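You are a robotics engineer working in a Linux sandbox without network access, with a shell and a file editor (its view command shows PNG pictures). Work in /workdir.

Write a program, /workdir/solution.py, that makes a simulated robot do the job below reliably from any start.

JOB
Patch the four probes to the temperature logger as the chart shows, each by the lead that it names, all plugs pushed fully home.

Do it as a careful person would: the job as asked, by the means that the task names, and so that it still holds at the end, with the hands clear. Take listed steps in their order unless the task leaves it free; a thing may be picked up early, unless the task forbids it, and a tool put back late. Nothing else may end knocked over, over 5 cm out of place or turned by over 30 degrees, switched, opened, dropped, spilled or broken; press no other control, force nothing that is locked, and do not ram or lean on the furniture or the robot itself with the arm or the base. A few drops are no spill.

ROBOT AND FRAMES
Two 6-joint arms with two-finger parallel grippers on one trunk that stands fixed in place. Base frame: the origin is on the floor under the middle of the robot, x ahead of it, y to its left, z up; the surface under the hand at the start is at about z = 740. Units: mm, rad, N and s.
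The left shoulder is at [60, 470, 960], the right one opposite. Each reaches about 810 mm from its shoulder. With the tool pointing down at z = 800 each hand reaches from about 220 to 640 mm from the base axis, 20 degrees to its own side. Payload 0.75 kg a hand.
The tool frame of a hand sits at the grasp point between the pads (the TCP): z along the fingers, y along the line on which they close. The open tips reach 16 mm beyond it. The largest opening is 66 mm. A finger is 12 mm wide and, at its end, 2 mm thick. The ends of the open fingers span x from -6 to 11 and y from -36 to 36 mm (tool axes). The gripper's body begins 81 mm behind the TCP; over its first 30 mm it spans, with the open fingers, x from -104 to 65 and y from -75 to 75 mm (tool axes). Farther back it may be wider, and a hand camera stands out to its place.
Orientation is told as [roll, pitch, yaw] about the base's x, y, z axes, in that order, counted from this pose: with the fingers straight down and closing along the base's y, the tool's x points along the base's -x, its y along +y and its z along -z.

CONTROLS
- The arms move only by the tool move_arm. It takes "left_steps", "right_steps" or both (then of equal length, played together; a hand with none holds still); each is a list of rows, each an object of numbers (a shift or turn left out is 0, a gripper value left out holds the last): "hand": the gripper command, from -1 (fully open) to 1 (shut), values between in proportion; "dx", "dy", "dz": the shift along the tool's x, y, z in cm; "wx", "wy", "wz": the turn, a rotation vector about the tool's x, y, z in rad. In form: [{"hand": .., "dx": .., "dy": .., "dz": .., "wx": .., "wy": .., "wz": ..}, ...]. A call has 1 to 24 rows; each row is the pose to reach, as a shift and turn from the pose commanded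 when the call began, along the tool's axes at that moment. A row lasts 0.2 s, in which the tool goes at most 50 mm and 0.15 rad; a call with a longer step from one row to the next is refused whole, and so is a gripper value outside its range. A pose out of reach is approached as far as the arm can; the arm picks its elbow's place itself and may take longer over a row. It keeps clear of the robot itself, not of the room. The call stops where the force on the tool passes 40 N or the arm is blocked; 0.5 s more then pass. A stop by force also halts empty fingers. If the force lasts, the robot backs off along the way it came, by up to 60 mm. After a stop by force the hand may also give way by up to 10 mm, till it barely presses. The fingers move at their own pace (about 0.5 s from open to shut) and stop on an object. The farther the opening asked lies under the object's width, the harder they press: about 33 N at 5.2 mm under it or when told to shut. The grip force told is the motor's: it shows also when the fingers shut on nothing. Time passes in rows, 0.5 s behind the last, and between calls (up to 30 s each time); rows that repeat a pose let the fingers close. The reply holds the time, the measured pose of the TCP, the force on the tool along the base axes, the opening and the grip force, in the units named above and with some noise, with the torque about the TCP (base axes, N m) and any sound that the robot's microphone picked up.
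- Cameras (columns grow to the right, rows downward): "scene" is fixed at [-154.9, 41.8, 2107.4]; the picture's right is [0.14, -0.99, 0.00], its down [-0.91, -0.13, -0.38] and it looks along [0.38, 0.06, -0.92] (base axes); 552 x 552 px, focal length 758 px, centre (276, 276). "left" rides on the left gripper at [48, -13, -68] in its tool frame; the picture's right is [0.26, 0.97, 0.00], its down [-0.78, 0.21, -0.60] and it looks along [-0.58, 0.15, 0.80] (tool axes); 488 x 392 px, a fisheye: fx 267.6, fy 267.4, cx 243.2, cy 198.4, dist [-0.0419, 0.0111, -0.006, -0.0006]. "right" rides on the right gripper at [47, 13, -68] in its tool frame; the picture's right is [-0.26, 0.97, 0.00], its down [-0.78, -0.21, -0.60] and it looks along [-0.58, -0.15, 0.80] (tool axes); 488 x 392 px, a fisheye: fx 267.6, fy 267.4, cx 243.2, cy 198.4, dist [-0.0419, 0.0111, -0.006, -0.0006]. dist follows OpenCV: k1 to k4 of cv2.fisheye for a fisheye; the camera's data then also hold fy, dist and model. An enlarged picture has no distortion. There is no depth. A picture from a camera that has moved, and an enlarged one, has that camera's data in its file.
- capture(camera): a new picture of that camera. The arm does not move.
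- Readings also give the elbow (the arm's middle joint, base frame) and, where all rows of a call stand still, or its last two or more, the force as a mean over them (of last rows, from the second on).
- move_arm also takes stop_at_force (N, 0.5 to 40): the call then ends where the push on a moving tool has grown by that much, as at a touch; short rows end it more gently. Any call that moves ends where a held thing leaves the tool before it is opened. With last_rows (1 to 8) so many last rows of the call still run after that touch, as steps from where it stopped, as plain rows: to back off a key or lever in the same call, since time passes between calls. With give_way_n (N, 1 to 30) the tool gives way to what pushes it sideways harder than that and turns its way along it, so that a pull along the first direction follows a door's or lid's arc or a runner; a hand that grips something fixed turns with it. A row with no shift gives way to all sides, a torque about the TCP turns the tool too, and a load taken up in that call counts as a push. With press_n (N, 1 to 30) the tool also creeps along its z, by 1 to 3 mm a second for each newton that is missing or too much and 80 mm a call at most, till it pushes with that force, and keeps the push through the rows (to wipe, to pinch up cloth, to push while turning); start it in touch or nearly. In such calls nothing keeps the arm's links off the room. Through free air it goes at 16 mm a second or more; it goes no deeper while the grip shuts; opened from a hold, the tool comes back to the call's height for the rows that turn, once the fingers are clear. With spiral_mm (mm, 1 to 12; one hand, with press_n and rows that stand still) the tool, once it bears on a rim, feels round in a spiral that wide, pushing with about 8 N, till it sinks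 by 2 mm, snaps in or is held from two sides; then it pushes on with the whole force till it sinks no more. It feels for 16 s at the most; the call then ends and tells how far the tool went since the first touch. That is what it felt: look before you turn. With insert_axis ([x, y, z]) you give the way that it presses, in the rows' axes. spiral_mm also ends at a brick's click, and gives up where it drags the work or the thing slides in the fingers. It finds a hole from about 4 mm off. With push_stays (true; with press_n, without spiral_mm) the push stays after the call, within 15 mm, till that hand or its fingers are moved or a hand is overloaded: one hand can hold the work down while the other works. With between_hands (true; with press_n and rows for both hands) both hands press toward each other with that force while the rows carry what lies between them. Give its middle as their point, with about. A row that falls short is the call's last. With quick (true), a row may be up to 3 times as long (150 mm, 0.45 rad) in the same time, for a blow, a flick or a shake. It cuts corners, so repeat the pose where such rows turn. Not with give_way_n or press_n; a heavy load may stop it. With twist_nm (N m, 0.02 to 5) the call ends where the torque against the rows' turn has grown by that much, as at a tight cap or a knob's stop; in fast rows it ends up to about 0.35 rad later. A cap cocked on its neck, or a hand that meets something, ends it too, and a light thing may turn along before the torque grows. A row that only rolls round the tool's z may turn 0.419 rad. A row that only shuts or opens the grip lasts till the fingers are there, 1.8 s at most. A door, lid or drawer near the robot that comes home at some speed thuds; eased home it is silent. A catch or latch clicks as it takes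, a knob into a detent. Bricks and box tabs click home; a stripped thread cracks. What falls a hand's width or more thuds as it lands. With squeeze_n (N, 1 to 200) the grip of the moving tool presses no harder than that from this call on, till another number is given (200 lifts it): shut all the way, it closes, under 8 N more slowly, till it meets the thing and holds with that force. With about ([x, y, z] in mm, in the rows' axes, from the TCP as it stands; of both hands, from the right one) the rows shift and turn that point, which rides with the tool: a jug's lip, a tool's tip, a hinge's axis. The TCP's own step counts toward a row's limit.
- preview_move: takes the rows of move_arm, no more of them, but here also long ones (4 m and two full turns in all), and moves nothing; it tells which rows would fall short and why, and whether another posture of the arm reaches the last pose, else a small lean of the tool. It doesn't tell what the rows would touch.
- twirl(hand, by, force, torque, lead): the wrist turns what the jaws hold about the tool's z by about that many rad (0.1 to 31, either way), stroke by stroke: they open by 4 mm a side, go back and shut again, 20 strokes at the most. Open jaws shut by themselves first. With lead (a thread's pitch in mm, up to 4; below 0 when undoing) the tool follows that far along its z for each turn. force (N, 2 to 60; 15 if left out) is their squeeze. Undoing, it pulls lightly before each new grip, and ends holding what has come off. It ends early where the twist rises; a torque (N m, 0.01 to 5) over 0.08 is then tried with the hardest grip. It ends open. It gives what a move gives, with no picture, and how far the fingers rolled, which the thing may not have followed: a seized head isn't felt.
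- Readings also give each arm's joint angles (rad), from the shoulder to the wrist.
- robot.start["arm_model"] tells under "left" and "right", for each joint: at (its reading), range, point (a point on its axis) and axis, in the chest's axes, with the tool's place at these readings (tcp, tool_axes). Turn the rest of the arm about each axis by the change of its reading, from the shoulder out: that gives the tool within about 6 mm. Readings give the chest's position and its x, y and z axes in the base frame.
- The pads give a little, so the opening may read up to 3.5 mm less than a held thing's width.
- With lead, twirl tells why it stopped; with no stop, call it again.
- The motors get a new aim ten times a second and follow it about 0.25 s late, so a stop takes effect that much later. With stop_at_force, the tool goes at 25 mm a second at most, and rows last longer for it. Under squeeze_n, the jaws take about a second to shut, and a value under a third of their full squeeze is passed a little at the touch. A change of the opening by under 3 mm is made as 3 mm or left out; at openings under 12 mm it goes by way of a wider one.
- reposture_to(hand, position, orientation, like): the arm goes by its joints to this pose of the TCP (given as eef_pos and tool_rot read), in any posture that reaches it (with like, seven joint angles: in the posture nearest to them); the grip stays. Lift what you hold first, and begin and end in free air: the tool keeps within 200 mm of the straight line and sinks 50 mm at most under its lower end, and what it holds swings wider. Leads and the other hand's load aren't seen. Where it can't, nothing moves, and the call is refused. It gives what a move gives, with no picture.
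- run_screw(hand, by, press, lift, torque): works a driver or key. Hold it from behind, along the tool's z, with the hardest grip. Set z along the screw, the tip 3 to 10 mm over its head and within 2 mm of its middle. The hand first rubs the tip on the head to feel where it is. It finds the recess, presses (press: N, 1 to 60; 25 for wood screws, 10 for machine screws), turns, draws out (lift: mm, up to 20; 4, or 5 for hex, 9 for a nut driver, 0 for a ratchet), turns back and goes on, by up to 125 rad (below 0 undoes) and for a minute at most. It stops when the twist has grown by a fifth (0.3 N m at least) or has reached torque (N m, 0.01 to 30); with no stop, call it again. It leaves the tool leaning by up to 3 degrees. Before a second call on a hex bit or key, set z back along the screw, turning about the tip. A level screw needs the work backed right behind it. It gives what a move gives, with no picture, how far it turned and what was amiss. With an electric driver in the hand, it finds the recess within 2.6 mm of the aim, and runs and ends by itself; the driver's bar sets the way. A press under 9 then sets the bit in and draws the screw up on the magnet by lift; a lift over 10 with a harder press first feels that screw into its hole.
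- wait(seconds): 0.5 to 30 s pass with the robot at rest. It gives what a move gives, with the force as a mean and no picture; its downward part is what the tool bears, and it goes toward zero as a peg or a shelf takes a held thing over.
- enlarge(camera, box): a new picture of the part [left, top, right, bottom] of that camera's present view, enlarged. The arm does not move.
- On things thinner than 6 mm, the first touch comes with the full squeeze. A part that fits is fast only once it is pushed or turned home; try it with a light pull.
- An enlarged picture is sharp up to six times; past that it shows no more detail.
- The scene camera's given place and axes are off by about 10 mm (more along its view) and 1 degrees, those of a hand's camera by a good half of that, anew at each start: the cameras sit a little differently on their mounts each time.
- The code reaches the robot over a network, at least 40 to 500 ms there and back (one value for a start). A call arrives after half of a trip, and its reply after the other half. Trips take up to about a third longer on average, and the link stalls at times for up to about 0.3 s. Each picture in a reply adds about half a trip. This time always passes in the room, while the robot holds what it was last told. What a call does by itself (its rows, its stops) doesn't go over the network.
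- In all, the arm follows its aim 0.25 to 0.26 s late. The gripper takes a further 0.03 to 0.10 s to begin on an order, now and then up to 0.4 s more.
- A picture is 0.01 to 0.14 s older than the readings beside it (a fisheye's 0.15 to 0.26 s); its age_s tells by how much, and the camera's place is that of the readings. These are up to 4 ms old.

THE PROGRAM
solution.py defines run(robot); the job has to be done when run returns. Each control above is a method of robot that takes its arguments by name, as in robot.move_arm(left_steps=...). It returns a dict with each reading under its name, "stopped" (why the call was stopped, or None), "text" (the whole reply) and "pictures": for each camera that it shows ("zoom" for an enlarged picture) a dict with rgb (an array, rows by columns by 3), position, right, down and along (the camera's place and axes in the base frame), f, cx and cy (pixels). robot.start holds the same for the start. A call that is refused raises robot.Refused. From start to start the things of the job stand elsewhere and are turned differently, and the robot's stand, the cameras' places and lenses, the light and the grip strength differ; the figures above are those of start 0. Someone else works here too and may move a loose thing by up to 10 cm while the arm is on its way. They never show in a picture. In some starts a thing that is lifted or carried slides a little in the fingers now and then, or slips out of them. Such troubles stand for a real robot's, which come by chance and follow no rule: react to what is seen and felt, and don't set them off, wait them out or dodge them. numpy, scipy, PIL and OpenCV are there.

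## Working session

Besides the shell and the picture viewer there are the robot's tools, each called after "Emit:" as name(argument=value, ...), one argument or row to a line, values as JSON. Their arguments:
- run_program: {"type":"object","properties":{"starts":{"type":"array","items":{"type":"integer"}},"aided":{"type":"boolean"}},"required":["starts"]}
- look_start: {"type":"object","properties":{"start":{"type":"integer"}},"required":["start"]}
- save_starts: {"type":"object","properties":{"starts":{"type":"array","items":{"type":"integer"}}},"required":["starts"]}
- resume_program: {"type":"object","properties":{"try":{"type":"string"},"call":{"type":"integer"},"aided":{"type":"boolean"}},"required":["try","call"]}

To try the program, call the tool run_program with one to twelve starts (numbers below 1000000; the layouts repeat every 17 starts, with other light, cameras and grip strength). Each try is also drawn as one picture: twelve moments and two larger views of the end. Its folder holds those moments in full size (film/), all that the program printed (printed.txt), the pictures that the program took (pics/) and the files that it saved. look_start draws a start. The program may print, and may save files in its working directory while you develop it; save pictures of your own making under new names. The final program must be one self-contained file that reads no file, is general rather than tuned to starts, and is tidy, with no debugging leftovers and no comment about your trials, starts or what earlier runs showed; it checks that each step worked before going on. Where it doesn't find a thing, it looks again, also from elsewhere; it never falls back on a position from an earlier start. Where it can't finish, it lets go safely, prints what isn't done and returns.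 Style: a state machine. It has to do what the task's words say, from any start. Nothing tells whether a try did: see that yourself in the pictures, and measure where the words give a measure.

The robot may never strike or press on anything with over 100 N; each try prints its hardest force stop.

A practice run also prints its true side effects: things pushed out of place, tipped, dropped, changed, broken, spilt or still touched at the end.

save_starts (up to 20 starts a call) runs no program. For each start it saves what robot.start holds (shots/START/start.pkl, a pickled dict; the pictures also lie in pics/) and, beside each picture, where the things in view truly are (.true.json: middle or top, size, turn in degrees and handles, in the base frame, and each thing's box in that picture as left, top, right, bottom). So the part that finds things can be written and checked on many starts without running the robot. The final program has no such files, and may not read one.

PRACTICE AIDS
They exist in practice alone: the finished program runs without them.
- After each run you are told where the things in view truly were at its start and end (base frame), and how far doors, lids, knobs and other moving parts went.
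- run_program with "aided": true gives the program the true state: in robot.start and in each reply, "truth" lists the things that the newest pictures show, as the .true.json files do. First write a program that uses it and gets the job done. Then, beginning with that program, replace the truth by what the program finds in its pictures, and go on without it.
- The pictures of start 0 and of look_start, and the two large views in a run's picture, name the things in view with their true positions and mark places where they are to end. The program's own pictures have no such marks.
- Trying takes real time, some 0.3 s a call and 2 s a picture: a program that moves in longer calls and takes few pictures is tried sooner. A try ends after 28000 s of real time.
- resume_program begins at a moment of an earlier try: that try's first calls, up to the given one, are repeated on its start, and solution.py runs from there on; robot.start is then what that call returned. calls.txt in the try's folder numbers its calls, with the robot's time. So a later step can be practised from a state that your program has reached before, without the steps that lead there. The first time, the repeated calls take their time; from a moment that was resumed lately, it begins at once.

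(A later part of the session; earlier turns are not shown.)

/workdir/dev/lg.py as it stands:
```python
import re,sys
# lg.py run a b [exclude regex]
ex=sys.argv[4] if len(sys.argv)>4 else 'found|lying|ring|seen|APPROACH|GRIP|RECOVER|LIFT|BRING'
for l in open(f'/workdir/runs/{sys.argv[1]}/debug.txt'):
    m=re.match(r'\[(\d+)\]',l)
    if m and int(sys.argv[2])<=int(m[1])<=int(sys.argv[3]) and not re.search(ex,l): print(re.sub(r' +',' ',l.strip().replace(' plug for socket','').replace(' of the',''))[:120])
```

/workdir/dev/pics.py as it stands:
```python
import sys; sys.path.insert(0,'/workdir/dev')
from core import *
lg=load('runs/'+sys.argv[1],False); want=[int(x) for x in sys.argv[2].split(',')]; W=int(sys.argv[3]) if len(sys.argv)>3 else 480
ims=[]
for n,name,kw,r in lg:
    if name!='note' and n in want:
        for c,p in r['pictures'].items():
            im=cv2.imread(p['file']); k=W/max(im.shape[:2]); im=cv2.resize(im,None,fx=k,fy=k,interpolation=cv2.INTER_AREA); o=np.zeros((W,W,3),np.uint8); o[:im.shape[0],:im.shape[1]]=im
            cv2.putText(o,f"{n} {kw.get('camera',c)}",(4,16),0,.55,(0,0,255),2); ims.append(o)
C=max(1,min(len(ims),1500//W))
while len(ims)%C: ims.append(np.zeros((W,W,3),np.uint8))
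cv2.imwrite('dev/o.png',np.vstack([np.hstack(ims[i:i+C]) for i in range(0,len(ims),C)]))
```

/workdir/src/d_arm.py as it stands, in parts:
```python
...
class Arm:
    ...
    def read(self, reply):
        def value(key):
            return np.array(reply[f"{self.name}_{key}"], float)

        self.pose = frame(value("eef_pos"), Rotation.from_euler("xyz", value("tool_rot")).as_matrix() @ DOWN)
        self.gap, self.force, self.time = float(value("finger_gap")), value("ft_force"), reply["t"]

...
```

View /workdir/runs/025_start1001/film.png

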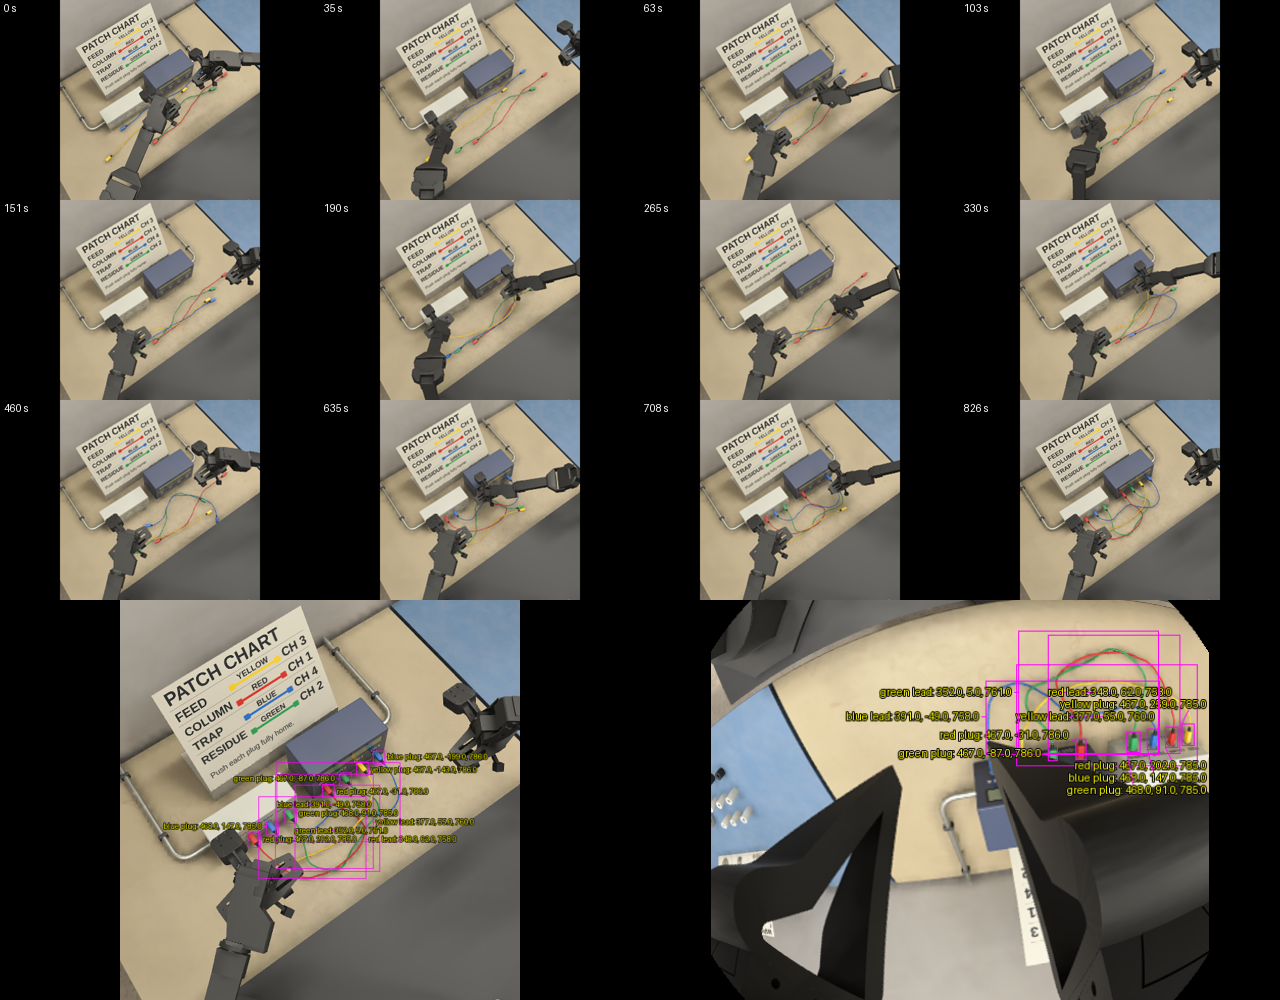

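```bash
cd /workdir && python3 dev/pics.py 025_start1001 132,135,138,141,145,228,230,233,240,248,249,251 370; grep -E '^ *(13[0-9]|14[0-5]) ' runs/025_start1001/calls.txt | cut -c1-140
```

```text
130 166.0 s enlarge
131 170.4 s move_arm
132 170.5 s enlarge
133 170.7 s enlarge
134 172.1 s move_arm
135 172.2 s enlarge
136 173.5 s move_arm
137 175.1 s move_arm
138 175.2 s enlarge
139 176.5 s move_arm
140 177.7 s move_arm
141 177.7 s enlarge
142 177.8 s enlarge
143 180.0 s move_arm
144 180.1 s enlarge
145 180.4 s enlarge
```

View /workdir/dev/o.png

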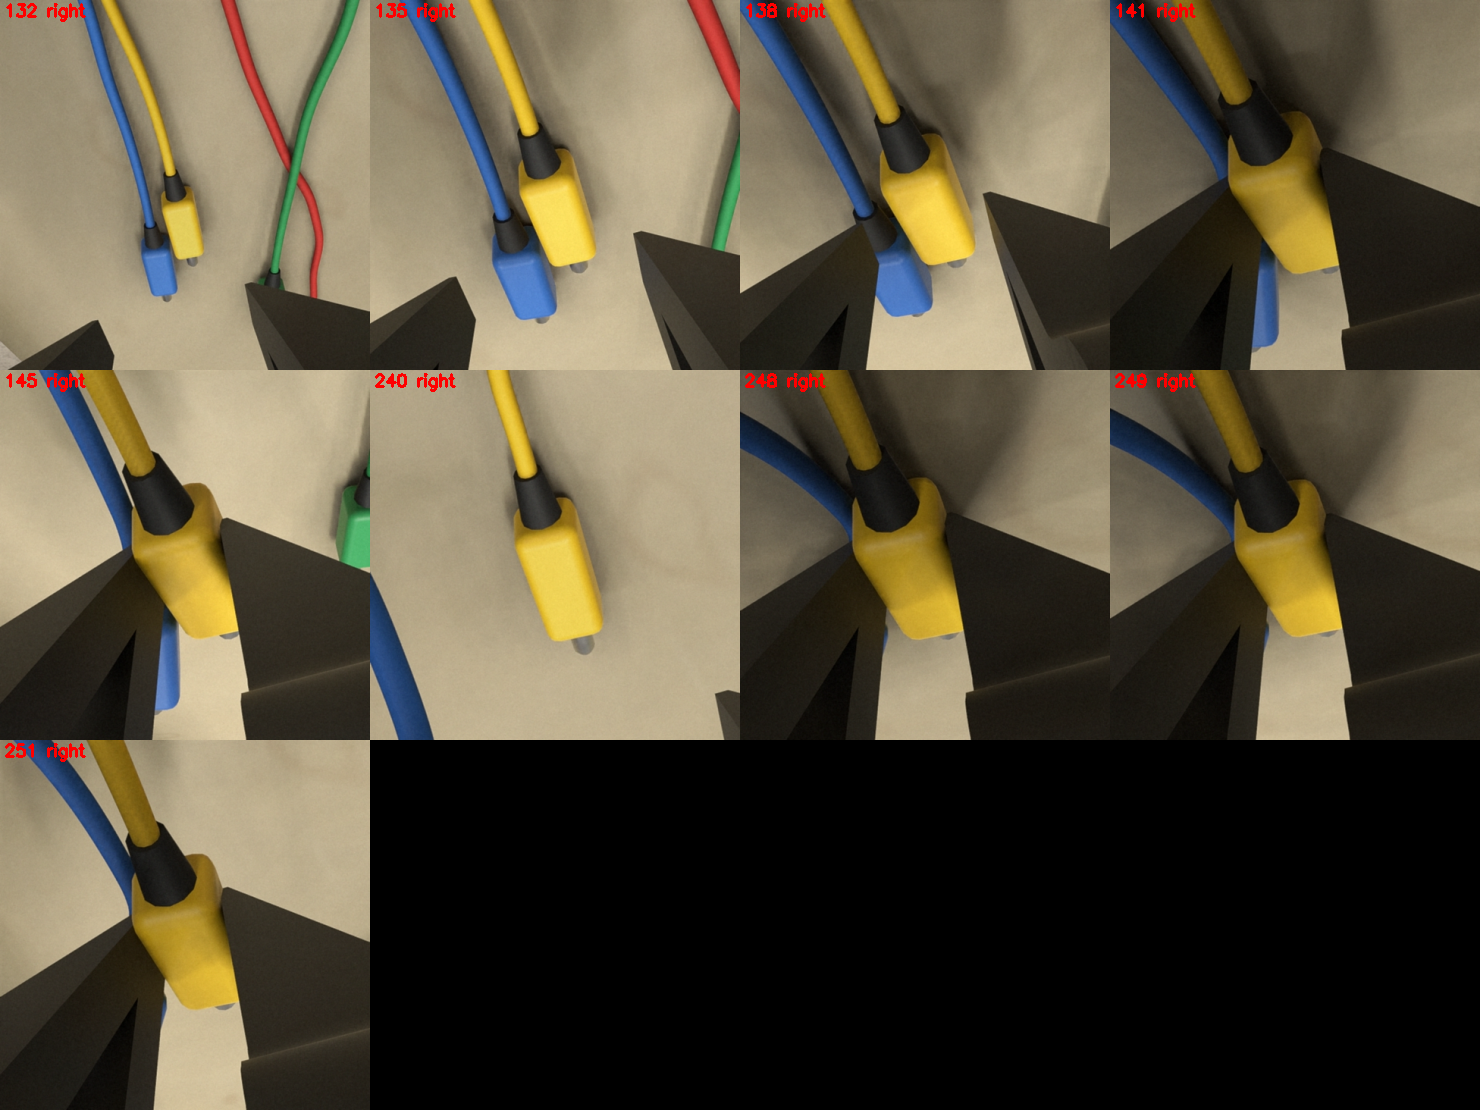

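```bash
cd /workdir && python3 dev/lg.py 025_start1002 280 470 'found|ring|tip |press|off |socket [(]|bias|LIFT|room|BRING|RECOVER|ranks|SURVEY' | cut -c1-150 | head -120
```

```text
[282] held [-10.6 -0.8 18.6] [-8.7 3.3 18.8] 0.0 13.0
[283] ALIGN the blue 4 logger
[285] held [-10.5 -0.9 18.4] [-8.5 3.5 18.9] -0.08 13.0
[287] held [-10.5 -0.8 18.3] [-8.5 3.6 18.8] -0.06 12.8
[289] held [-10.5 -1. 18.5] [-8.6 3.3 18.9] -0.07 12.8
[291] held [-10.5 -1. 18.4] [-8.5 3.5 19. ] -0.08 12.8
[291] PUSH the blue 4 logger
[298] held [-10.2 -1. 18.1] [-8.1 3.6 19.4] -0.08 12.8
[298] RELEASE the blue 4 logger
[306] seen [('y', 1, array([404., 325., 757.])), ('y', -1, array([ 397., -195., 759.])), ('r', 1, array([249., 308., 757
[306] APPROACH None
[309] lying [392.6 336.3 744. ] [ 0.7 -3.4 79.8]
[309] grip [-2.5 0. -3.9] [ -0. 0. -22.9] 25.0 0.0 107.48
[310] GRIP the yellow 1 probe box
[311] lying [388.5 335. 745. ] [ 1.8 -3.3 79.5]
[314] lying [387.8 333.3 745.7] [ 0.2 -2.4 79.3]
[315] at [ 0.2 0. -1.6] [-0.2 -1.3 7.9]
[316] gap 13.0
[318] held [-3.7 0.2 13.8] [-0.9 5.1 20. ] 0.02 13.0
[318] APPROACH the yellow 1 probe box
[321] lying [ 384.8 -206.8 743.1] [ 1.8 -1.8 -86.8]
[321] grip [ 1.5 0. -0.2] [ -0. 0. -22.9] 25.0 3.23 117.09
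[322] GRIP the yellow 3 logger
[323] lying [ 381.2 -206.5 742.7] [ 2.2 -2.3 -86.2]
[326] lying [ 379.2 -209.6 740.4] [ -0.8 -4.8 -86.1]
[327] at [ 2. 2.4 -17.7] [-0.5 3.2 24.3]
[328] gap 13.0
[330] held [-3.8 -0.8 37.5] [ -4.3 -17.9 7.3] -0.08 13.0
[332] held [-3.5 0.1 13.4] [-0.5 5.4 20.5] 0.01 13.0
[333] held [-3.9 -1.3 38.6] [ -1.3 -19.6 -2.3] -0.06 13.0
[334] ALIGN the yellow 1 probe box
[336] held [-3.6 0.2 13.7] [-0.8 5.2 20.3] 0.02 13.0
[338] held [-3.7 0.2 13.7] [-0.8 5.2 20.2] 0.02 13.0
[340] held [-3.7 0.2 13.7] [-0.9 5.1 20.1] 0.01 13.0
[342] held [-3.7 0.2 13.8] [-0.9 5.1 20.1] 0.01 13.0
[342] PUSH the yellow 1 probe box
[349] held [-3.6 0.2 13.8] [-0.8 5. 20.2] 0.01 12.8
[349] RELEASE the yellow 1 probe box
[353] held [-5.3 -1.4 41. ] [ -0.6 -22. -7.6] -0.08 13.0
[353] LAY_DOWN the yellow 3 logger
[355] laid [ 307.6 -134.1 738.9] [1.7 1.5 3.5]
[363] seen [('y', -1, array([ 312., -125., 759.])), ('r', 1, array([248., 310., 757.])), ('r', -1, array([ 375., -179., 
[363] APPROACH None
[366] lying [ 299.3 -118.8 761.7] [ 3.5 2.3 -62.3]
[366] grip [-2.5 0. -3.9] [ -0. 0. -22.9] 25.0 0.0 193.88
[367] GRIP the yellow 3 logger
[368] lying [ 298.4 -121.6 755.7] [ 3.8 -0. -62.2]
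[371] lying [ 297. -122.7 753.5] [ 4.4 -1. -61.6]
[372] at [-0.8 -0.3 -0.4] [0.1 1.8 2.3]
[373] gap 18.2
[374] SETBACK the fingers did not close on the yellow 3 logger alone
[382] seen [('y', -1, array([ 316., -126., 759.])), ('r', 1, array([249., 310., 757.])), ('r', -1, array([ 374., -178., 
[382] APPROACH None
[385] lying [ 303. -120.5 761.8] [ 3.3 2.1 -61. ]
[385] grip [-2.5 0. -3.9] [ -0. 0. -22.9] 25.0 0.22 190.22
[386] GRIP the yellow 3 logger
[387] lying [ 301.4 -121.2 757.3] [ 3. 0.7 -60.8]
[390] lying [ 300.6 -123.8 754. ] [ 3.4 -0.6 -60.5]
[391] at [-1. 0.7 0.3] [1.1 0.9 2.3]
[392] gap 18.2
[393] SETBACK the fingers did not close on the yellow 3 logger alone
[401] seen [('y', -1, array([ 318., -126., 759.])), ('r', 1, array([249., 310., 757.])), ('r', -1, array([ 374., -179., 
[401] APPROACH None
[404] lying [ 305.7 -119.6 762.7] [ 2.4 2.2 -58.8]
[404] grip [-2.5 0. -3.9] [ -0. 0. -22.9] 25.0 0.33 187.46
[405] GRIP the yellow 3 logger
[406] lying [ 303.6 -120.2 758.2] [ 2.3 1.3 -58.4]
[409] lying [ 303.3 -123.3 754.1] [ 2.9 -0.5 -58.1]
[410] at [-1.9 0.5 -0.2] [1.8 1.9 2.2]
[411] gap 18.2
[412] SETBACK the fingers did not close on the yellow 3 logger alone
[420] seen [('y', -1, array([ 321., -126., 759.])), ('r', 1, array([249., 310., 757.])), ('r', -1, array([ 374., -178., 
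[420] APPROACH None
[423] lying [ 309.6 -122. 759.7] [ 1.7 1.3 -56. ]
[423] grip [-2.5 0. -3.9] [ -0. 0. -22.9] 25.0 0.7 183.82
[424] GRIP the yellow 3 logger
[425] lying [ 307.1 -120.9 757.6] [ 1.9 0.8 -55.6]
[428] lying [ 306.5 -123.2 754.3] [ 2.6 -0.7 -55.5]
[429] at [ 0.5 0.6 -0.2] [0.9 1.5 2.6]
[430] gap 18.4
[431] SETBACK the fingers did not close on the yellow 3 logger alone
[439] seen [('y', -1, array([ 325., -126., 759.])), ('r', 1, array([249., 310., 757.])), ('r', -1, array([ 374., -179., 
[439] DRAG the yellow 3 logger
[443] down 6 [ 0.1 -0. 7.2] [0.8 2.5 2.9]
[444] down 4 [ 0.1 -0.2 6.6] [0.6 2. 6.5]
[445] cord gap 1.9
[454] seen [('y', -1, array([295., -68., 759.])), ('r', 1, array([249., 310., 757.])), ('r', -1, array([ 374., -179., 75
[454] APPROACH None
[457] lying [285.8 -62.3 759.5] [ 1.9 1.7 -64.6]
[457] grip [-2.5 -0.4 -1.9] [ -0. -11.5 -22.9] 26.39 1.08 204.09
[458] GRIP the yellow 3 logger
[459] lying [285.4 -72.7 744.7] [ 0.5 0.2 -63.8]
[462] lying [284.5 -73.4 746.5] [ -0.9 -2.6 -61.8]
[463] pre [ 0. 1.7 -3.1] [ 3.4 8.9 -3.4]
[465] at [-0.1 0.7 -1.8] [ 3.6 8.2 -4.2]
[466] gap 13.0
[468] held [-5.1 -0.8 19. ] [-3.1 1.1 19.8] -0.07 13.0
[470] held [-5.6 -1. 19.8] [-3.8 0.6 19.1] -0.07 13.0
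```

```bash
cd /workdir && python3 dev/pics.py 025_start1002 320,323,326,329,330,353,365,368,371,374,390,462 370
```

```text
(no output)
```

View /workdir/dev/o.png

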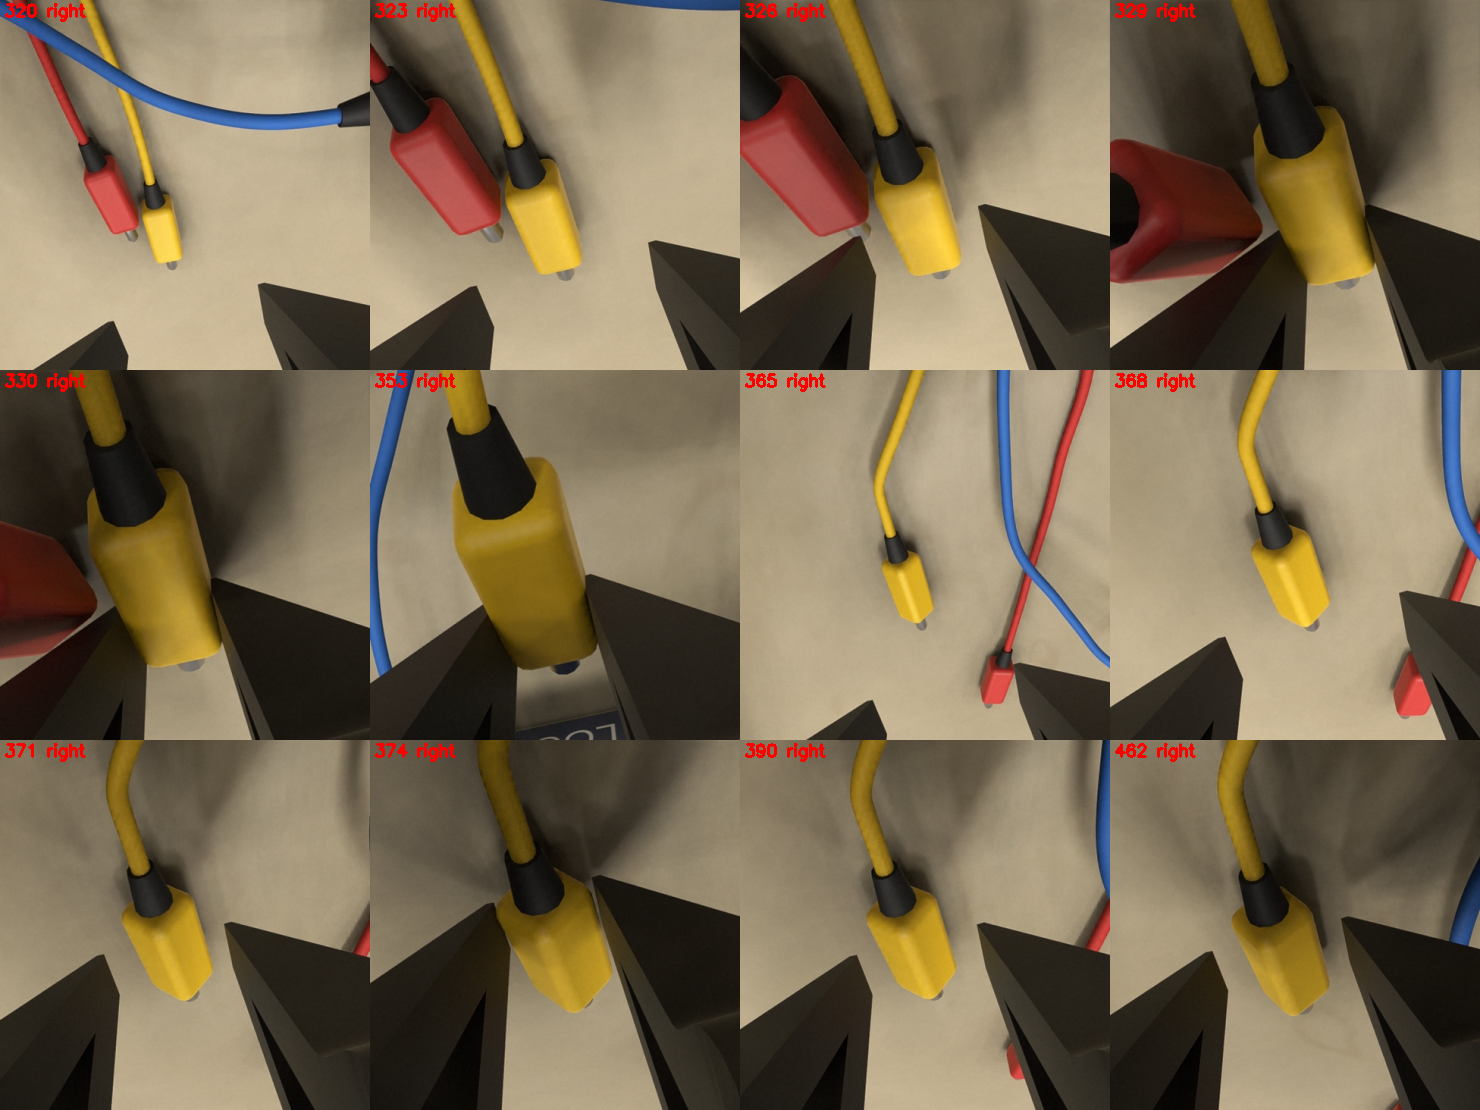

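```bash
cd /workdir && for s in 1005 1008; do echo == $s; python3 dev/lg.py 025_start$s 40 2000 'found|ring|tip |held|press|lying|off |socket [(]|bias' | grep -E 'SETBACK|DRAG|LAY|RELEASE|cord gap' | cut -c1-110; done
```

```text
== 1005
[61] LAY_DOWN the blue 3 probe box
[119] RELEASE the red 2 probe box
[140] RELEASE the red 1 logger
[160] LAY_DOWN the green 2 logger
[185] SETBACK another cord lies over the yellow 3 logger
[206] RELEASE the yellow 1 probe box
[217] SETBACK another cord lies over the yellow 3 logger
[225] DRAG the yellow 3 logger
[232] cord gap 2.9
[244] SETBACK another cord lies over the yellow 3 logger
[252] DRAG the yellow 3 logger
[259] cord gap 2.2
[271] SETBACK another cord lies over the yellow 3 logger
[279] DRAG the yellow 3 logger
[285] cord gap 2.0
[327] RELEASE the yellow 3 logger
[359] SETBACK the fingers did not close on the blue 4 logger alone
[396] RELEASE the blue 3 probe box
[417] RELEASE the blue 4 logger
[473] RELEASE the green 4 probe box
[494] RELEASE the green 2 logger
[537] SETBACK the blue 4 logger did not go home
[561] RELEASE the blue 4 logger
== 1008
[94] RELEASE the green 4 probe box
[118] RELEASE the green 2 logger
[171] RELEASE the red 2 probe box
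[194] RELEASE the red 1 logger
[217] LAY_DOWN the yellow 3 logger
[242] SETBACK another cord lies over the blue 4 logger
[263] RELEASE the blue 3 probe box
[274] SETBACK another cord lies over the blue 4 logger
[282] DRAG the blue 4 logger
[284] SETBACK the cord blue 4 logger is nowhere to be gripped
[295] SETBACK another cord lies over the blue 4 logger
[303] DRAG the blue 4 logger
[305] SETBACK the cord blue 4 logger is nowhere to be gripped
[316] SETBACK another cord lies over the blue 4 logger
[324] DRAG the blue 4 logger
[326] SETBACK the cord blue 4 logger is nowhere to be gripped
[337] SETBACK another cord lies over the blue 4 logger
[390] RELEASE the yellow 1 probe box
[412] RELEASE the yellow 3 logger
[420] DRAG the blue 4 logger
[430] cord gap 2.1
[478] RELEASE the blue 4 logger
[514] SETBACK the yellow 3 logger did not go home
[539] RELEASE the yellow 3 logger
[569] SETBACK the red 2 probe box did not go home
[593] RELEASE the red 2 probe box
```

```bash
cd /workdir && python3 dev/pics.py 025_start1005 184,216,243,270 370 && cp dev/o.png /tmp/a.png && python3 dev/pics.py 025_start1008 241,273,284,294 370 && cp dev/o.png /tmp/b.png && python3 dev/pics.py 025_start1008 281,282,419,420 370 && python3 -c "
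import cv2,numpy as np
cv2.imwrite('/workdir/dev/o.png',np.vstack([cv2.imread(f) for f in ('/tmp/a.png','/tmp/b.png','/workdir/dev/o.png')]))"; python3 dev/lg.py 025_start1008 200 285 'found|ring|tip |held|press|lying|off |socket [(]|bias' | grep -E 'seen|ranks|laid|grip' | sed 's/array//g;s/np.int64//g'
```

```text
[202] seen [('y', 1, ([362., 452., 760.])), ('y', -1, ([499., -96., 765.])), ('b', 1, ([439., 402., 760.]
[202] ranks [('y', (0, True, 1, (0))), ('b', (0, True, 0, (1)))]
[205] grip [ 2. -2. 3.1] [ 14.3 34.4 -22.9] 26.43 36.97 21.93
[219] laid [ 395.1 -198. 750.9] [-4.2 -2.7 6.1]
[227] seen [('y', 1, ([384., 357., 760.])), ('y', -1, ([ 418., -205., 765.])), ('b', 1, ([439., 403., 760
[227] ranks [('y', (0, True, 1, (0))), ('b', (0, True, 0, (0)))]
[230] grip [-2.6 -0.4 -2.8] [-14.3 -5.7 -22.9] 28.17 2.89 86.33
[271] seen [('y', 1, ([384., 358., 760.])), ('y', -1, ([ 418., -204., 765.])), ('b', -1, ([ 414., -153., 
[271] ranks [('y', (0, True, 1, (0))), ('b', (0, False, 0, (0)))]
[282] seen [('y', 1, ([383., 359., 760.])), ('y', -1, ([ 419., -205., 765.])), ('b', -1, ([ 414., -153., 
[282] ranks [('y', (0, True, 1, (0))), ('b', (0, False, 0, (0)))]
[284] SETBACK the cord blue 4 logger is nowhere to be gripped
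```

View /workdir/dev/o.png

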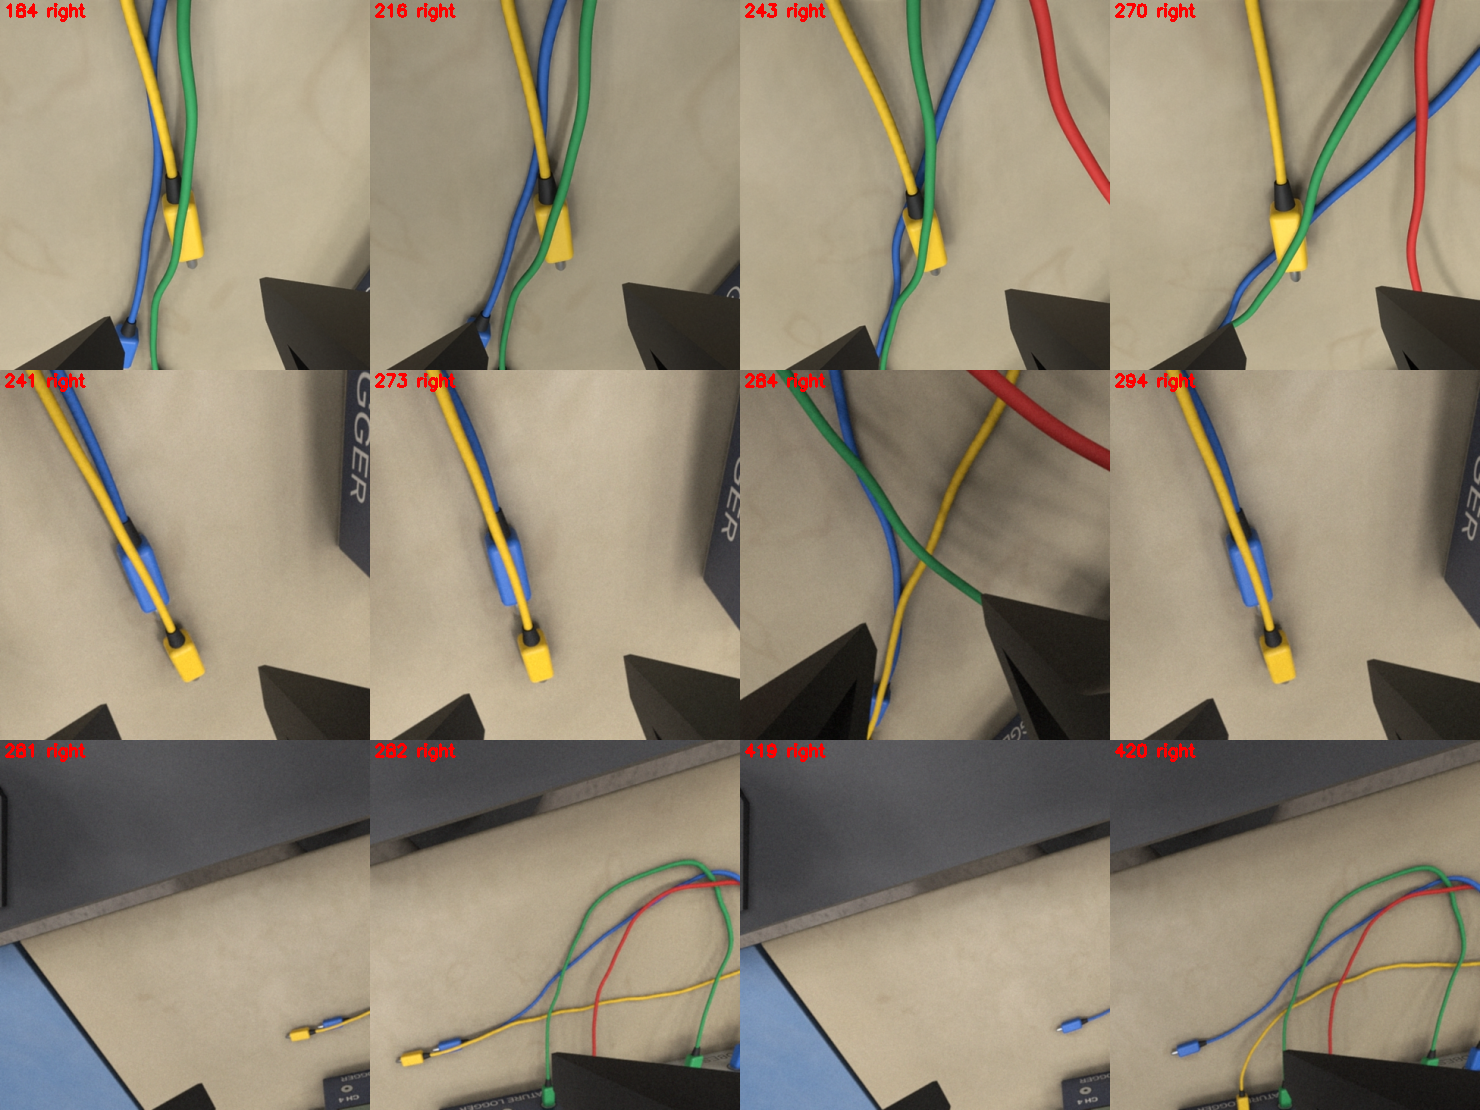

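```bash
cd /workdir && python3 dev/lg.py 025_start1009 40 2000 'found|ring|held|lying|off |socket [(]|LIFT|room|BRING|RECOVER|ranks|SURVEY|seen|APPROACH|GRIP|pre |at |gap|grip' | awk '/ALIGN/{print; next} /tip/{t=$0; next} /PUSH/{print t; print; n=0; next} /press/{p=$0; n++; if(n==1||$0~/snap/)print; next} /bias/{print t; print; next} {print}' | cut -c1-130 | head -150
```

```text
[40] socket the blue 4 logger right 0.0 [-8.9 7.7 -8.1] [-3. -0.3 1.8] 0.95 56
[62] slid 12.9 [7.7 0.8 0.7]
[63] LAY_DOWN the yellow 1 probe box
[65] laid [425.5 521. 750.3] [-3.5 -1.5 7.4]
[99] slid 13.1 [7.9 8.8 1.6]
[104] ALIGN the yellow 1 probe box
[112] tip [-4.8 0.5 -0.3] [0.2 0. 0.2] F [-7.2 1.9 0.8]
[112] PUSH the yellow 1 probe box
[113] press 3.0 (1, 0, 0) [ 2.3 -0.3 0.5] [-9.3 0.6 4.1] None None
[118] press 10.0 (16, 0, 0) [11. -0.9 0.4] [-17.9 0.3 -2.9] snap None
[120] tip [10.6 -0. 0.2] [ 0.2 -0.1 0.3] F [ 1.7 -1.5 -1.2]
[120] bias left [-1.8 0.3 2.5]
[120] RELEASE the yellow 1 probe box
[124] LAY_DOWN the yellow 3 logger
[126] laid [439.7 -87.9 755.2] [3. 3.5 0.8]
[149] ALIGN the yellow 3 logger
[157] tip [-5. -0. 0.5] [0.4 0.2 0.4] F [-6.3 -7.5 2. ]
[157] PUSH the yellow 3 logger
[158] press 3.0 (1, 0, 0) [ 2.7 -1. 0.5] [-10.8 -10.3 1.1] None None
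[166] press 10.0 (20, 0, -7) [12.1 -0.9 -1.2] [-28. -8. 6.7] snap None
[168] tip [10.1 -1.8 -3.3] [ 0.1 4. -0.6] F [ -9.4 -10.2 -4.1]
[168] bias right [-0.8 -1.8 4.5]
[168] RELEASE the yellow 3 logger
[188] slid 13.1 [-7.4 3.4 6.4]
[201] slid 12.9 [-5.7 -4. 5.2]
[206] ALIGN the green 4 probe box
[216] tip [-3.4 1.3 -0. ] [ 0.4 -0.1 -0.2] F [-8.3 4.3 1. ]
[216] PUSH the green 4 probe box
[217] press 3.0 (1, 0, 0) [ 1.4 -0.5 0.7] [-10.4 6.4 2.2] None None
[222] press 8.51 (16, 0, 0) [ 9.3 -0.6 0.7] [-23.8 4.6 -0.6] snap None
[224] tip [ 8.6 -0. 0.9] [ 0.4 0.9 -0.7] F [ 0.5 -0.5 -0.6]
[224] bias left [-1.1 0.3 1.6]
[224] RELEASE the green 4 probe box
[229] ALIGN the green 2 logger
[239] tip [-1.3 -0.4 -0.7] [-0.3 -0.6 0.1] F [-8.9 -9.9 1.7]
[239] PUSH the green 2 logger
[240] press 3.0 (1, 0, 0) [ 0.1 0.9 -1.3] [-12.6 -11.6 3. ] None None
[248] ALIGN the green 2 logger
[258] tip [-3.8 0.8 -1.7] [-0.3 0.3 -0.2] F [-9.4 -9.6 1.4]
[258] PUSH the green 2 logger
[259] press 3.0 (1, 0, 0) [ 0.2 -0.7 -3.6] [-11.6 -10.1 2.3] None None
[264] SETBACK the green 2 logger did not go home
[269] ALIGN the green 2 logger
[279] tip [-3.2 0.8 -0.7] [-0.3 0.4 0.1] F [-10.2 -10.6 1.1]
[279] PUSH the green 2 logger
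[280] press 3.0 (1, 0, 0) [ 0.3 0.3 -4.4] [-12.2 -11.4 3.4] None None
[289] ALIGN the green 2 logger
[297] tip [-5.3 -0.6 0.2] [-0. 0.3 0. ] F [-9.5 -9.3 2. ]
[297] PUSH the green 2 logger
[298] press 3.0 (1, 0, 0) [ 0. 1.1 -1.2] [-11.5 -10.8 1.9] None None
[303] SETBACK the green 2 logger did not go home
[307] ALIGN the green 2 logger
[315] tip [-4.7 -0.6 -0.2] [ 0.1 -0. 0.4] F [-5.7 -4.9 1.1]
[315] PUSH the green 2 logger
[316] press 3.0 (1, 0, 0) [ 0.3 -0.1 -2.5] [-13. -11.3 2.4] None None
[325] ALIGN the green 2 logger
[333] tip [-4.8 -0.4 -0.5] [ 0.3 -0.3 0. ] F [0.3 0.5 0.9]
[333] PUSH the green 2 logger
[334] press 3.0 (1, 0, 0) [-0.6 -0.1 -0.7] [-12.5 -12. 3.7] None None
[339] SETBACK the green 2 logger did not go home
[344] ALIGN the green 2 logger
[354] tip [-1.7 0.6 0.8] [-0.2 -0.1 -0.2] F [-7.3 -8.4 2.3]
[354] PUSH the green 2 logger
[355] press 3.0 (1, 0, 0) [0.9 1.3 1.3] [-15.4 -13.5 4.5] None None
[364] ALIGN the green 2 logger
[372] tip [-4.7 0.4 0.2] [-0.2 0. -0. ] F [-10.8 -8.5 1.3]
[372] PUSH the green 2 logger
[373] press 3.0 (1, 0, 0) [ 0.8 0.9 -1.9] [-12.6 -10.6 2.4] None None
[378] SETBACK the green 2 logger did not go home
[382] LAY_DOWN the green 2 logger
[384] laid [ 332.8 -215.2 751.5] [-0.5 -0.7 8.4]
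[407] ALIGN the green 2 logger
[415] tip [-5.2 -0.3 -0.3] [-0. 0.6 0.1] F [-9.2 -9.5 2.4]
[415] PUSH the green 2 logger
[416] press 3.0 (1, 0, 0) [0.9 0.4 1.7] [-15.8 -15.4 4.8] None None
[420] press 8.79 (13, 0, 0) [9.2 0.4 1.6] [-16.4 -4.2 0.3] snap None
[422] tip [ 9.1 -0.6 2.2] [-0.3 -1.3 -0.3] F [ 2.3 1.7 -0.6]
[422] bias right [-0.8 -1.3 2.3]
[422] RELEASE the green 2 logger
[458] ALIGN the red 2 probe box
[468] tip [-2.7 -0.9 0.3] [-0.1 0.1 -0.1] F [-6.7 2.3 0.6]
[468] PUSH the red 2 probe box
[469] press 3.0 (1, 0, 0) [ 2.5 -0.5 0.1] [-9. 1.8 2.8] None None
[473] press 9.96 (13, 0, 0) [10.9 -0.6 0. ] [-17.9 0.9 1.2] snap None
[475] tip [10.4 -0.2 -0.2] [-0. 0.7 -0.7] F [-2.4 0.1 3.6]
[475] bias left [-1.3 0.2 1.8]
[475] RELEASE the red 2 probe box
[479] LAY_DOWN the red 1 logger
[481] laid [321.2 -84.2 749.1] [-0.6 1.9 10.7]
[504] ALIGN the red 1 logger
[514] tip [-2.3 1.1 -0.1] [ 0.6 -0.6 -0.5] F [-9.5 8.9 1. ]
[514] PUSH the red 1 logger
[515] press 3.0 (1, 0, 0) [ 1.5 -0.1 0.7] [-12.4 12.1 1.5] None None
[520] press 8.99 (16, 0, 0) [ 9.8 -0.6 0.4] [-22. 5.5 -0.2] snap None
[522] tip [ 9.7 -0.2 0.2] [ 0.2 -0.1 0.1] F [-8. 9. -1.]
[522] bias left [-1.2 0.1 1.6]
[522] RELEASE the red 1 logger
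[558] ALIGN the blue 3 probe box
[568] tip [-2.7 1. -0.6] [ 0. -0.4 0.2] F [-7. 3.7 0.5]
[568] PUSH the blue 3 probe box
[569] press 3.0 (1, 0, 0) [ 1.4 -0.2 0.2] [-10.4 4.6 3.2] None None
[574] press 8.74 (16, 0, 0) [ 9.8 -0.2 -0.2] [-23.9 3.7 -1. ] snap None
[576] tip [ 9.2 0.2 -0.2] [ 0.1 1. -0.1] F [ 2.2 -1.7 1.5]
[576] bias left [-0.6 0.2 1.5]
[576] RELEASE the blue 3 probe box
[581] ALIGN the blue 4 logger
[591] tip [-0.6 -0.4 0.5] [ 0.6 -0.1 -0.1] F [-4.1 -3. 1.7]
[591] PUSH the blue 4 logger
[592] press 3.0 (1, 0, 0) [ 2.9 -0.9 0. ] [-10.6 -8.5 3.1] None None
[599] press 10.0 (19, 0, -4) [11.7 -0.7 -0.9] [-26.2 -6.3 5.3] snap None
[601] tip [10.9 -1.2 -0.8] [ 0.3 0.4 -0.1] F [-3.9 -3.4 -0.4]
[601] bias right [-1.2 -2.1 3. ]
[601] RELEASE the blue 4 logger
[604] INSPECT None
[606] inspect the yellow 1 probe box 9.15
[601] tip [10.9 -1.2 -0.8] [ 0.3 0.4 -0.1] F [-3.9 -3.4 -0.4]
[611] PUSH the yellow 1 probe box
[612] press 10.0 (1, 0, 0) [12.1 1.7 1.5] [-5.2 0.8 3.7] None None
[629] tip [11.6 0.6 0.1] [ 0.2 -1.8 0.2] F [-5.9 1.2 1.7]
[629] bias left [-0.7 0.6 1.5]
[629] SETBACK the yellow 1 probe box did not go home
[636] ALIGN the yellow 1 probe box
[644] tip [-4.3 0.1 -0.3] [ 0.2 0. -0.1] F [-5.8 1.8 1.8]
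[644] PUSH the yellow 1 probe box
[645] press 3.0 (1, 0, 0) [ 3. -0.6 0. ] [-9.1 1.6 1.6] None None
[650] press 10.0 (16, 0, 0) [11.8 -1.2 -0.1] [-16.8 0.2 -1.4] snap None
[652] tip [11.1 -0.3 -0.2] [ 0.5 0.8 -0.5] F [-2.3 1.6 -0.8]
[652] bias left [-1.3 0.3 1.9]
[652] RELEASE the yellow 1 probe box
[655] INSPECT None
[657] inspect the yellow 1 probe box 9.96
[659] inspect the red 2 probe box 10.01
[661] inspect the blue 3 probe box 10.0
[663] inspect the green 4 probe box 9.68
[665] inspect the red 1 logger 9.73
[668] inspect the green 2 logger 9.45
[670] inspect the yellow 3 logger 8.44
[652] tip [11.1 -0.3 -0.2] [ 0.5 0.8 -0.5] F [-2.3 1.6 -0.8]
[675] PUSH the yellow 3 logger
[676] press 10.0 (1, 0, 0) [10.1 4. 0.3] [-1.5 2.2 2.8] None None
[688] tip [10.9 3.5 0.3] [ 0.3 -3.8 0.7] F [-4.3 -4.8 0.6]
[688] bias right [-1.2 0.3 2.9]
[688] SETBACK the yellow 3 logger did not go home
[695] ALIGN the yellow 3 logger
[699] SETBACK the yellow 3 logger has shifted in the fingers
[701] LAY_DOWN the yellow 3 logger
[703] laid [440. -95.1 752.6] [-7.1 -7.4 2.6]
[726] ALIGN the yellow 3 logger
[734] tip [-4.2 -0.3 -0.5] [-0.1 -0.1 0.3] F [-8.4 -9.2 2.5]
[734] PUSH the yellow 3 logger
```

```bash
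cd /workdir && cat > dev/t40.py <<'EOF'
import re,glob,numpy as np
seqs=[]
for f in sorted(sum((glob.glob(f'/workdir/runs/{r}_*/debug.txt') for r in ('021','023','025')),[])):
    L=open(f).read().split('\n'); cur={}; S={'left':[],'right':[]}
    for i,l in enumerate(L):
        m=re.match(r'\[\d+\] bias (\w+) \[(.*)\]',l)
        if m:
            t=re.findall(r'\[([^\]]*)\]',L[i-1]); tip,ang,F=[np.array(x.split(),float) for x in t[1:4]]
            new=np.array(m[2].split(),float)
            snapped='RELEASE' in L[i+1]
            prev=cur.get(m[1]); cur[m[1]]=new
            if prev is None: prev=2.8*np.array([-48,13*(1 if m[1]=='left' else -1),84])/97.6
            S[m[1]].append((prev+(new-prev)/0.7,ang,F,snapped,tip))
    for k,v in S.items(): seqs.append((f[14:-10],k,v))
# across-pin components in the tool: y, and the direction of the socket's z (tilt about 0.32)
U=np.array([[0,1,0],[-np.sin(.32)*-1,0,np.cos(.32)]]); U[1]=[np.sin(.32)*-1,0,np.cos(.32)]
def ev(gain,clip=9,tilt=9,b0=2.8):
    errs=[]
    for name,k,v in seqs:
        b=b0*np.array([-48,13*(1 if k=='left' else -1),84])/97.6; n=0
        for z,ang,F,sn,tip in v:
            e=z-b
            if sn and abs(ang[1:]).max()<1.6: errs.append(U@e)
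            if sn and np.abs(ang[1:]).max()<tilt:
                b=b+gain(n)*e*min(1,clip/np.linalg.norm(e)); n+=1
    errs=np.array(errs); r=np.linalg.norm(errs,axis=1)
    return len(errs),errs.mean(0).round(2),errs.std(0).round(2),np.percentile(r,[50,90,98,100]).round(2)
for nm,g in (('0',lambda n:0),('.7',lambda n:.7),('.5',lambda n:.5),('.35',lambda n:.35),('1/(n+2)',lambda n:1/(n+2)),('1/(n+1.5)',lambda n:1/(n+1.5))):
    print(nm,ev(g),'|',ev(g,1.5)[2:],'|',ev(g,9,2)[2:])
print(np.mean([z for _,k,v in seqs if k=='left' for z,a,F,sn,t in v if sn],0),np.mean([z for _,k,v in seqs if k=='right' for z,a,F,sn,t in v if sn],0))
A=np.array([[*(U@z),*a[1:]] for _,k,v in seqs for z,a,F,sn,t in v if sn]); print(np.corrcoef(A.T).round(2)); print(np.polyfit(A[:,2],A[:,1],1),np.polyfit(A[:,3],A[:,0],1))
EOF
python3 dev/t40.py
```

```text
0 (218, array([-0.24,  0.01]), array([0.66, 1.18]), array([1.02, 2.23, 2.77, 4.16])) | (array([0.66, 1.18]), array([1.02, 2.23, 2.77, 4.16])) | (array([0.66, 1.18]), array([1.02, 2.23, 2.77, 4.16]))
.7 (218, array([-0.09, -0.01]), array([0.54, 0.88]), array([0.66, 1.62, 2.63, 3.07])) | (array([0.53, 0.87]), array([0.65, 1.64, 2.59, 3.01])) | (array([0.54, 0.87]), array([0.68, 1.64, 2.56, 3.01]))
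.5 (218, array([-0.11, -0.01]), array([0.52, 0.87]), array([0.65, 1.65, 2.54, 3.01])) | (array([0.53, 0.89]), array([0.68, 1.74, 2.56, 3.01])) | (array([0.53, 0.87]), array([0.66, 1.67, 2.54, 3.01]))
.35 (218, array([-0.14, -0.  ]), array([0.53, 0.9 ]), array([0.69, 1.74, 2.56, 3.01])) | (array([0.54, 0.93]), array([0.7 , 1.78, 2.56, 3.17])) | (array([0.53, 0.9 ]), array([0.7 , 1.81, 2.56, 3.01]))
1/(n+2) (218, array([-0.12, -0.02]), array([0.52, 0.88]), array([0.69, 1.64, 2.57, 3.01])) | (array([0.53, 0.9 ]), array([0.69, 1.74, 2.56, 3.04])) | (array([0.52, 0.87]), array([0.69, 1.64, 2.56, 3.01]))
1/(n+1.5) (218, array([-0.1 , -0.03]), array([0.52, 0.86]), array([0.66, 1.62, 2.57, 3.01])) | (array([0.52, 0.87]), array([0.67, 1.65, 2.56, 3.01])) | (array([0.52, 0.85]), array([0.66, 1.62, 2.47, 3.01]))
[-1.40345244  0.32955447  2.07885284] [-1.60878721 -0.87735443  2.71116516]
[[ 1.   -0.33 -0.13  0.18]
 [-0.33  1.    0.32  0.  ]
 [-0.13  0.32  1.   -0.1 ]
 [ 0.18  0.   -0.1   1.  ]]
[0.38233273 2.68567078] [ 0.40786642 -0.26771128]/workdir/dev/t40.py:25: RuntimeWarning: divide by zero encountered in scalar divide
  b=b+gain(n)*e*min(1,clip/np.linalg.norm(e)); n+=1
```

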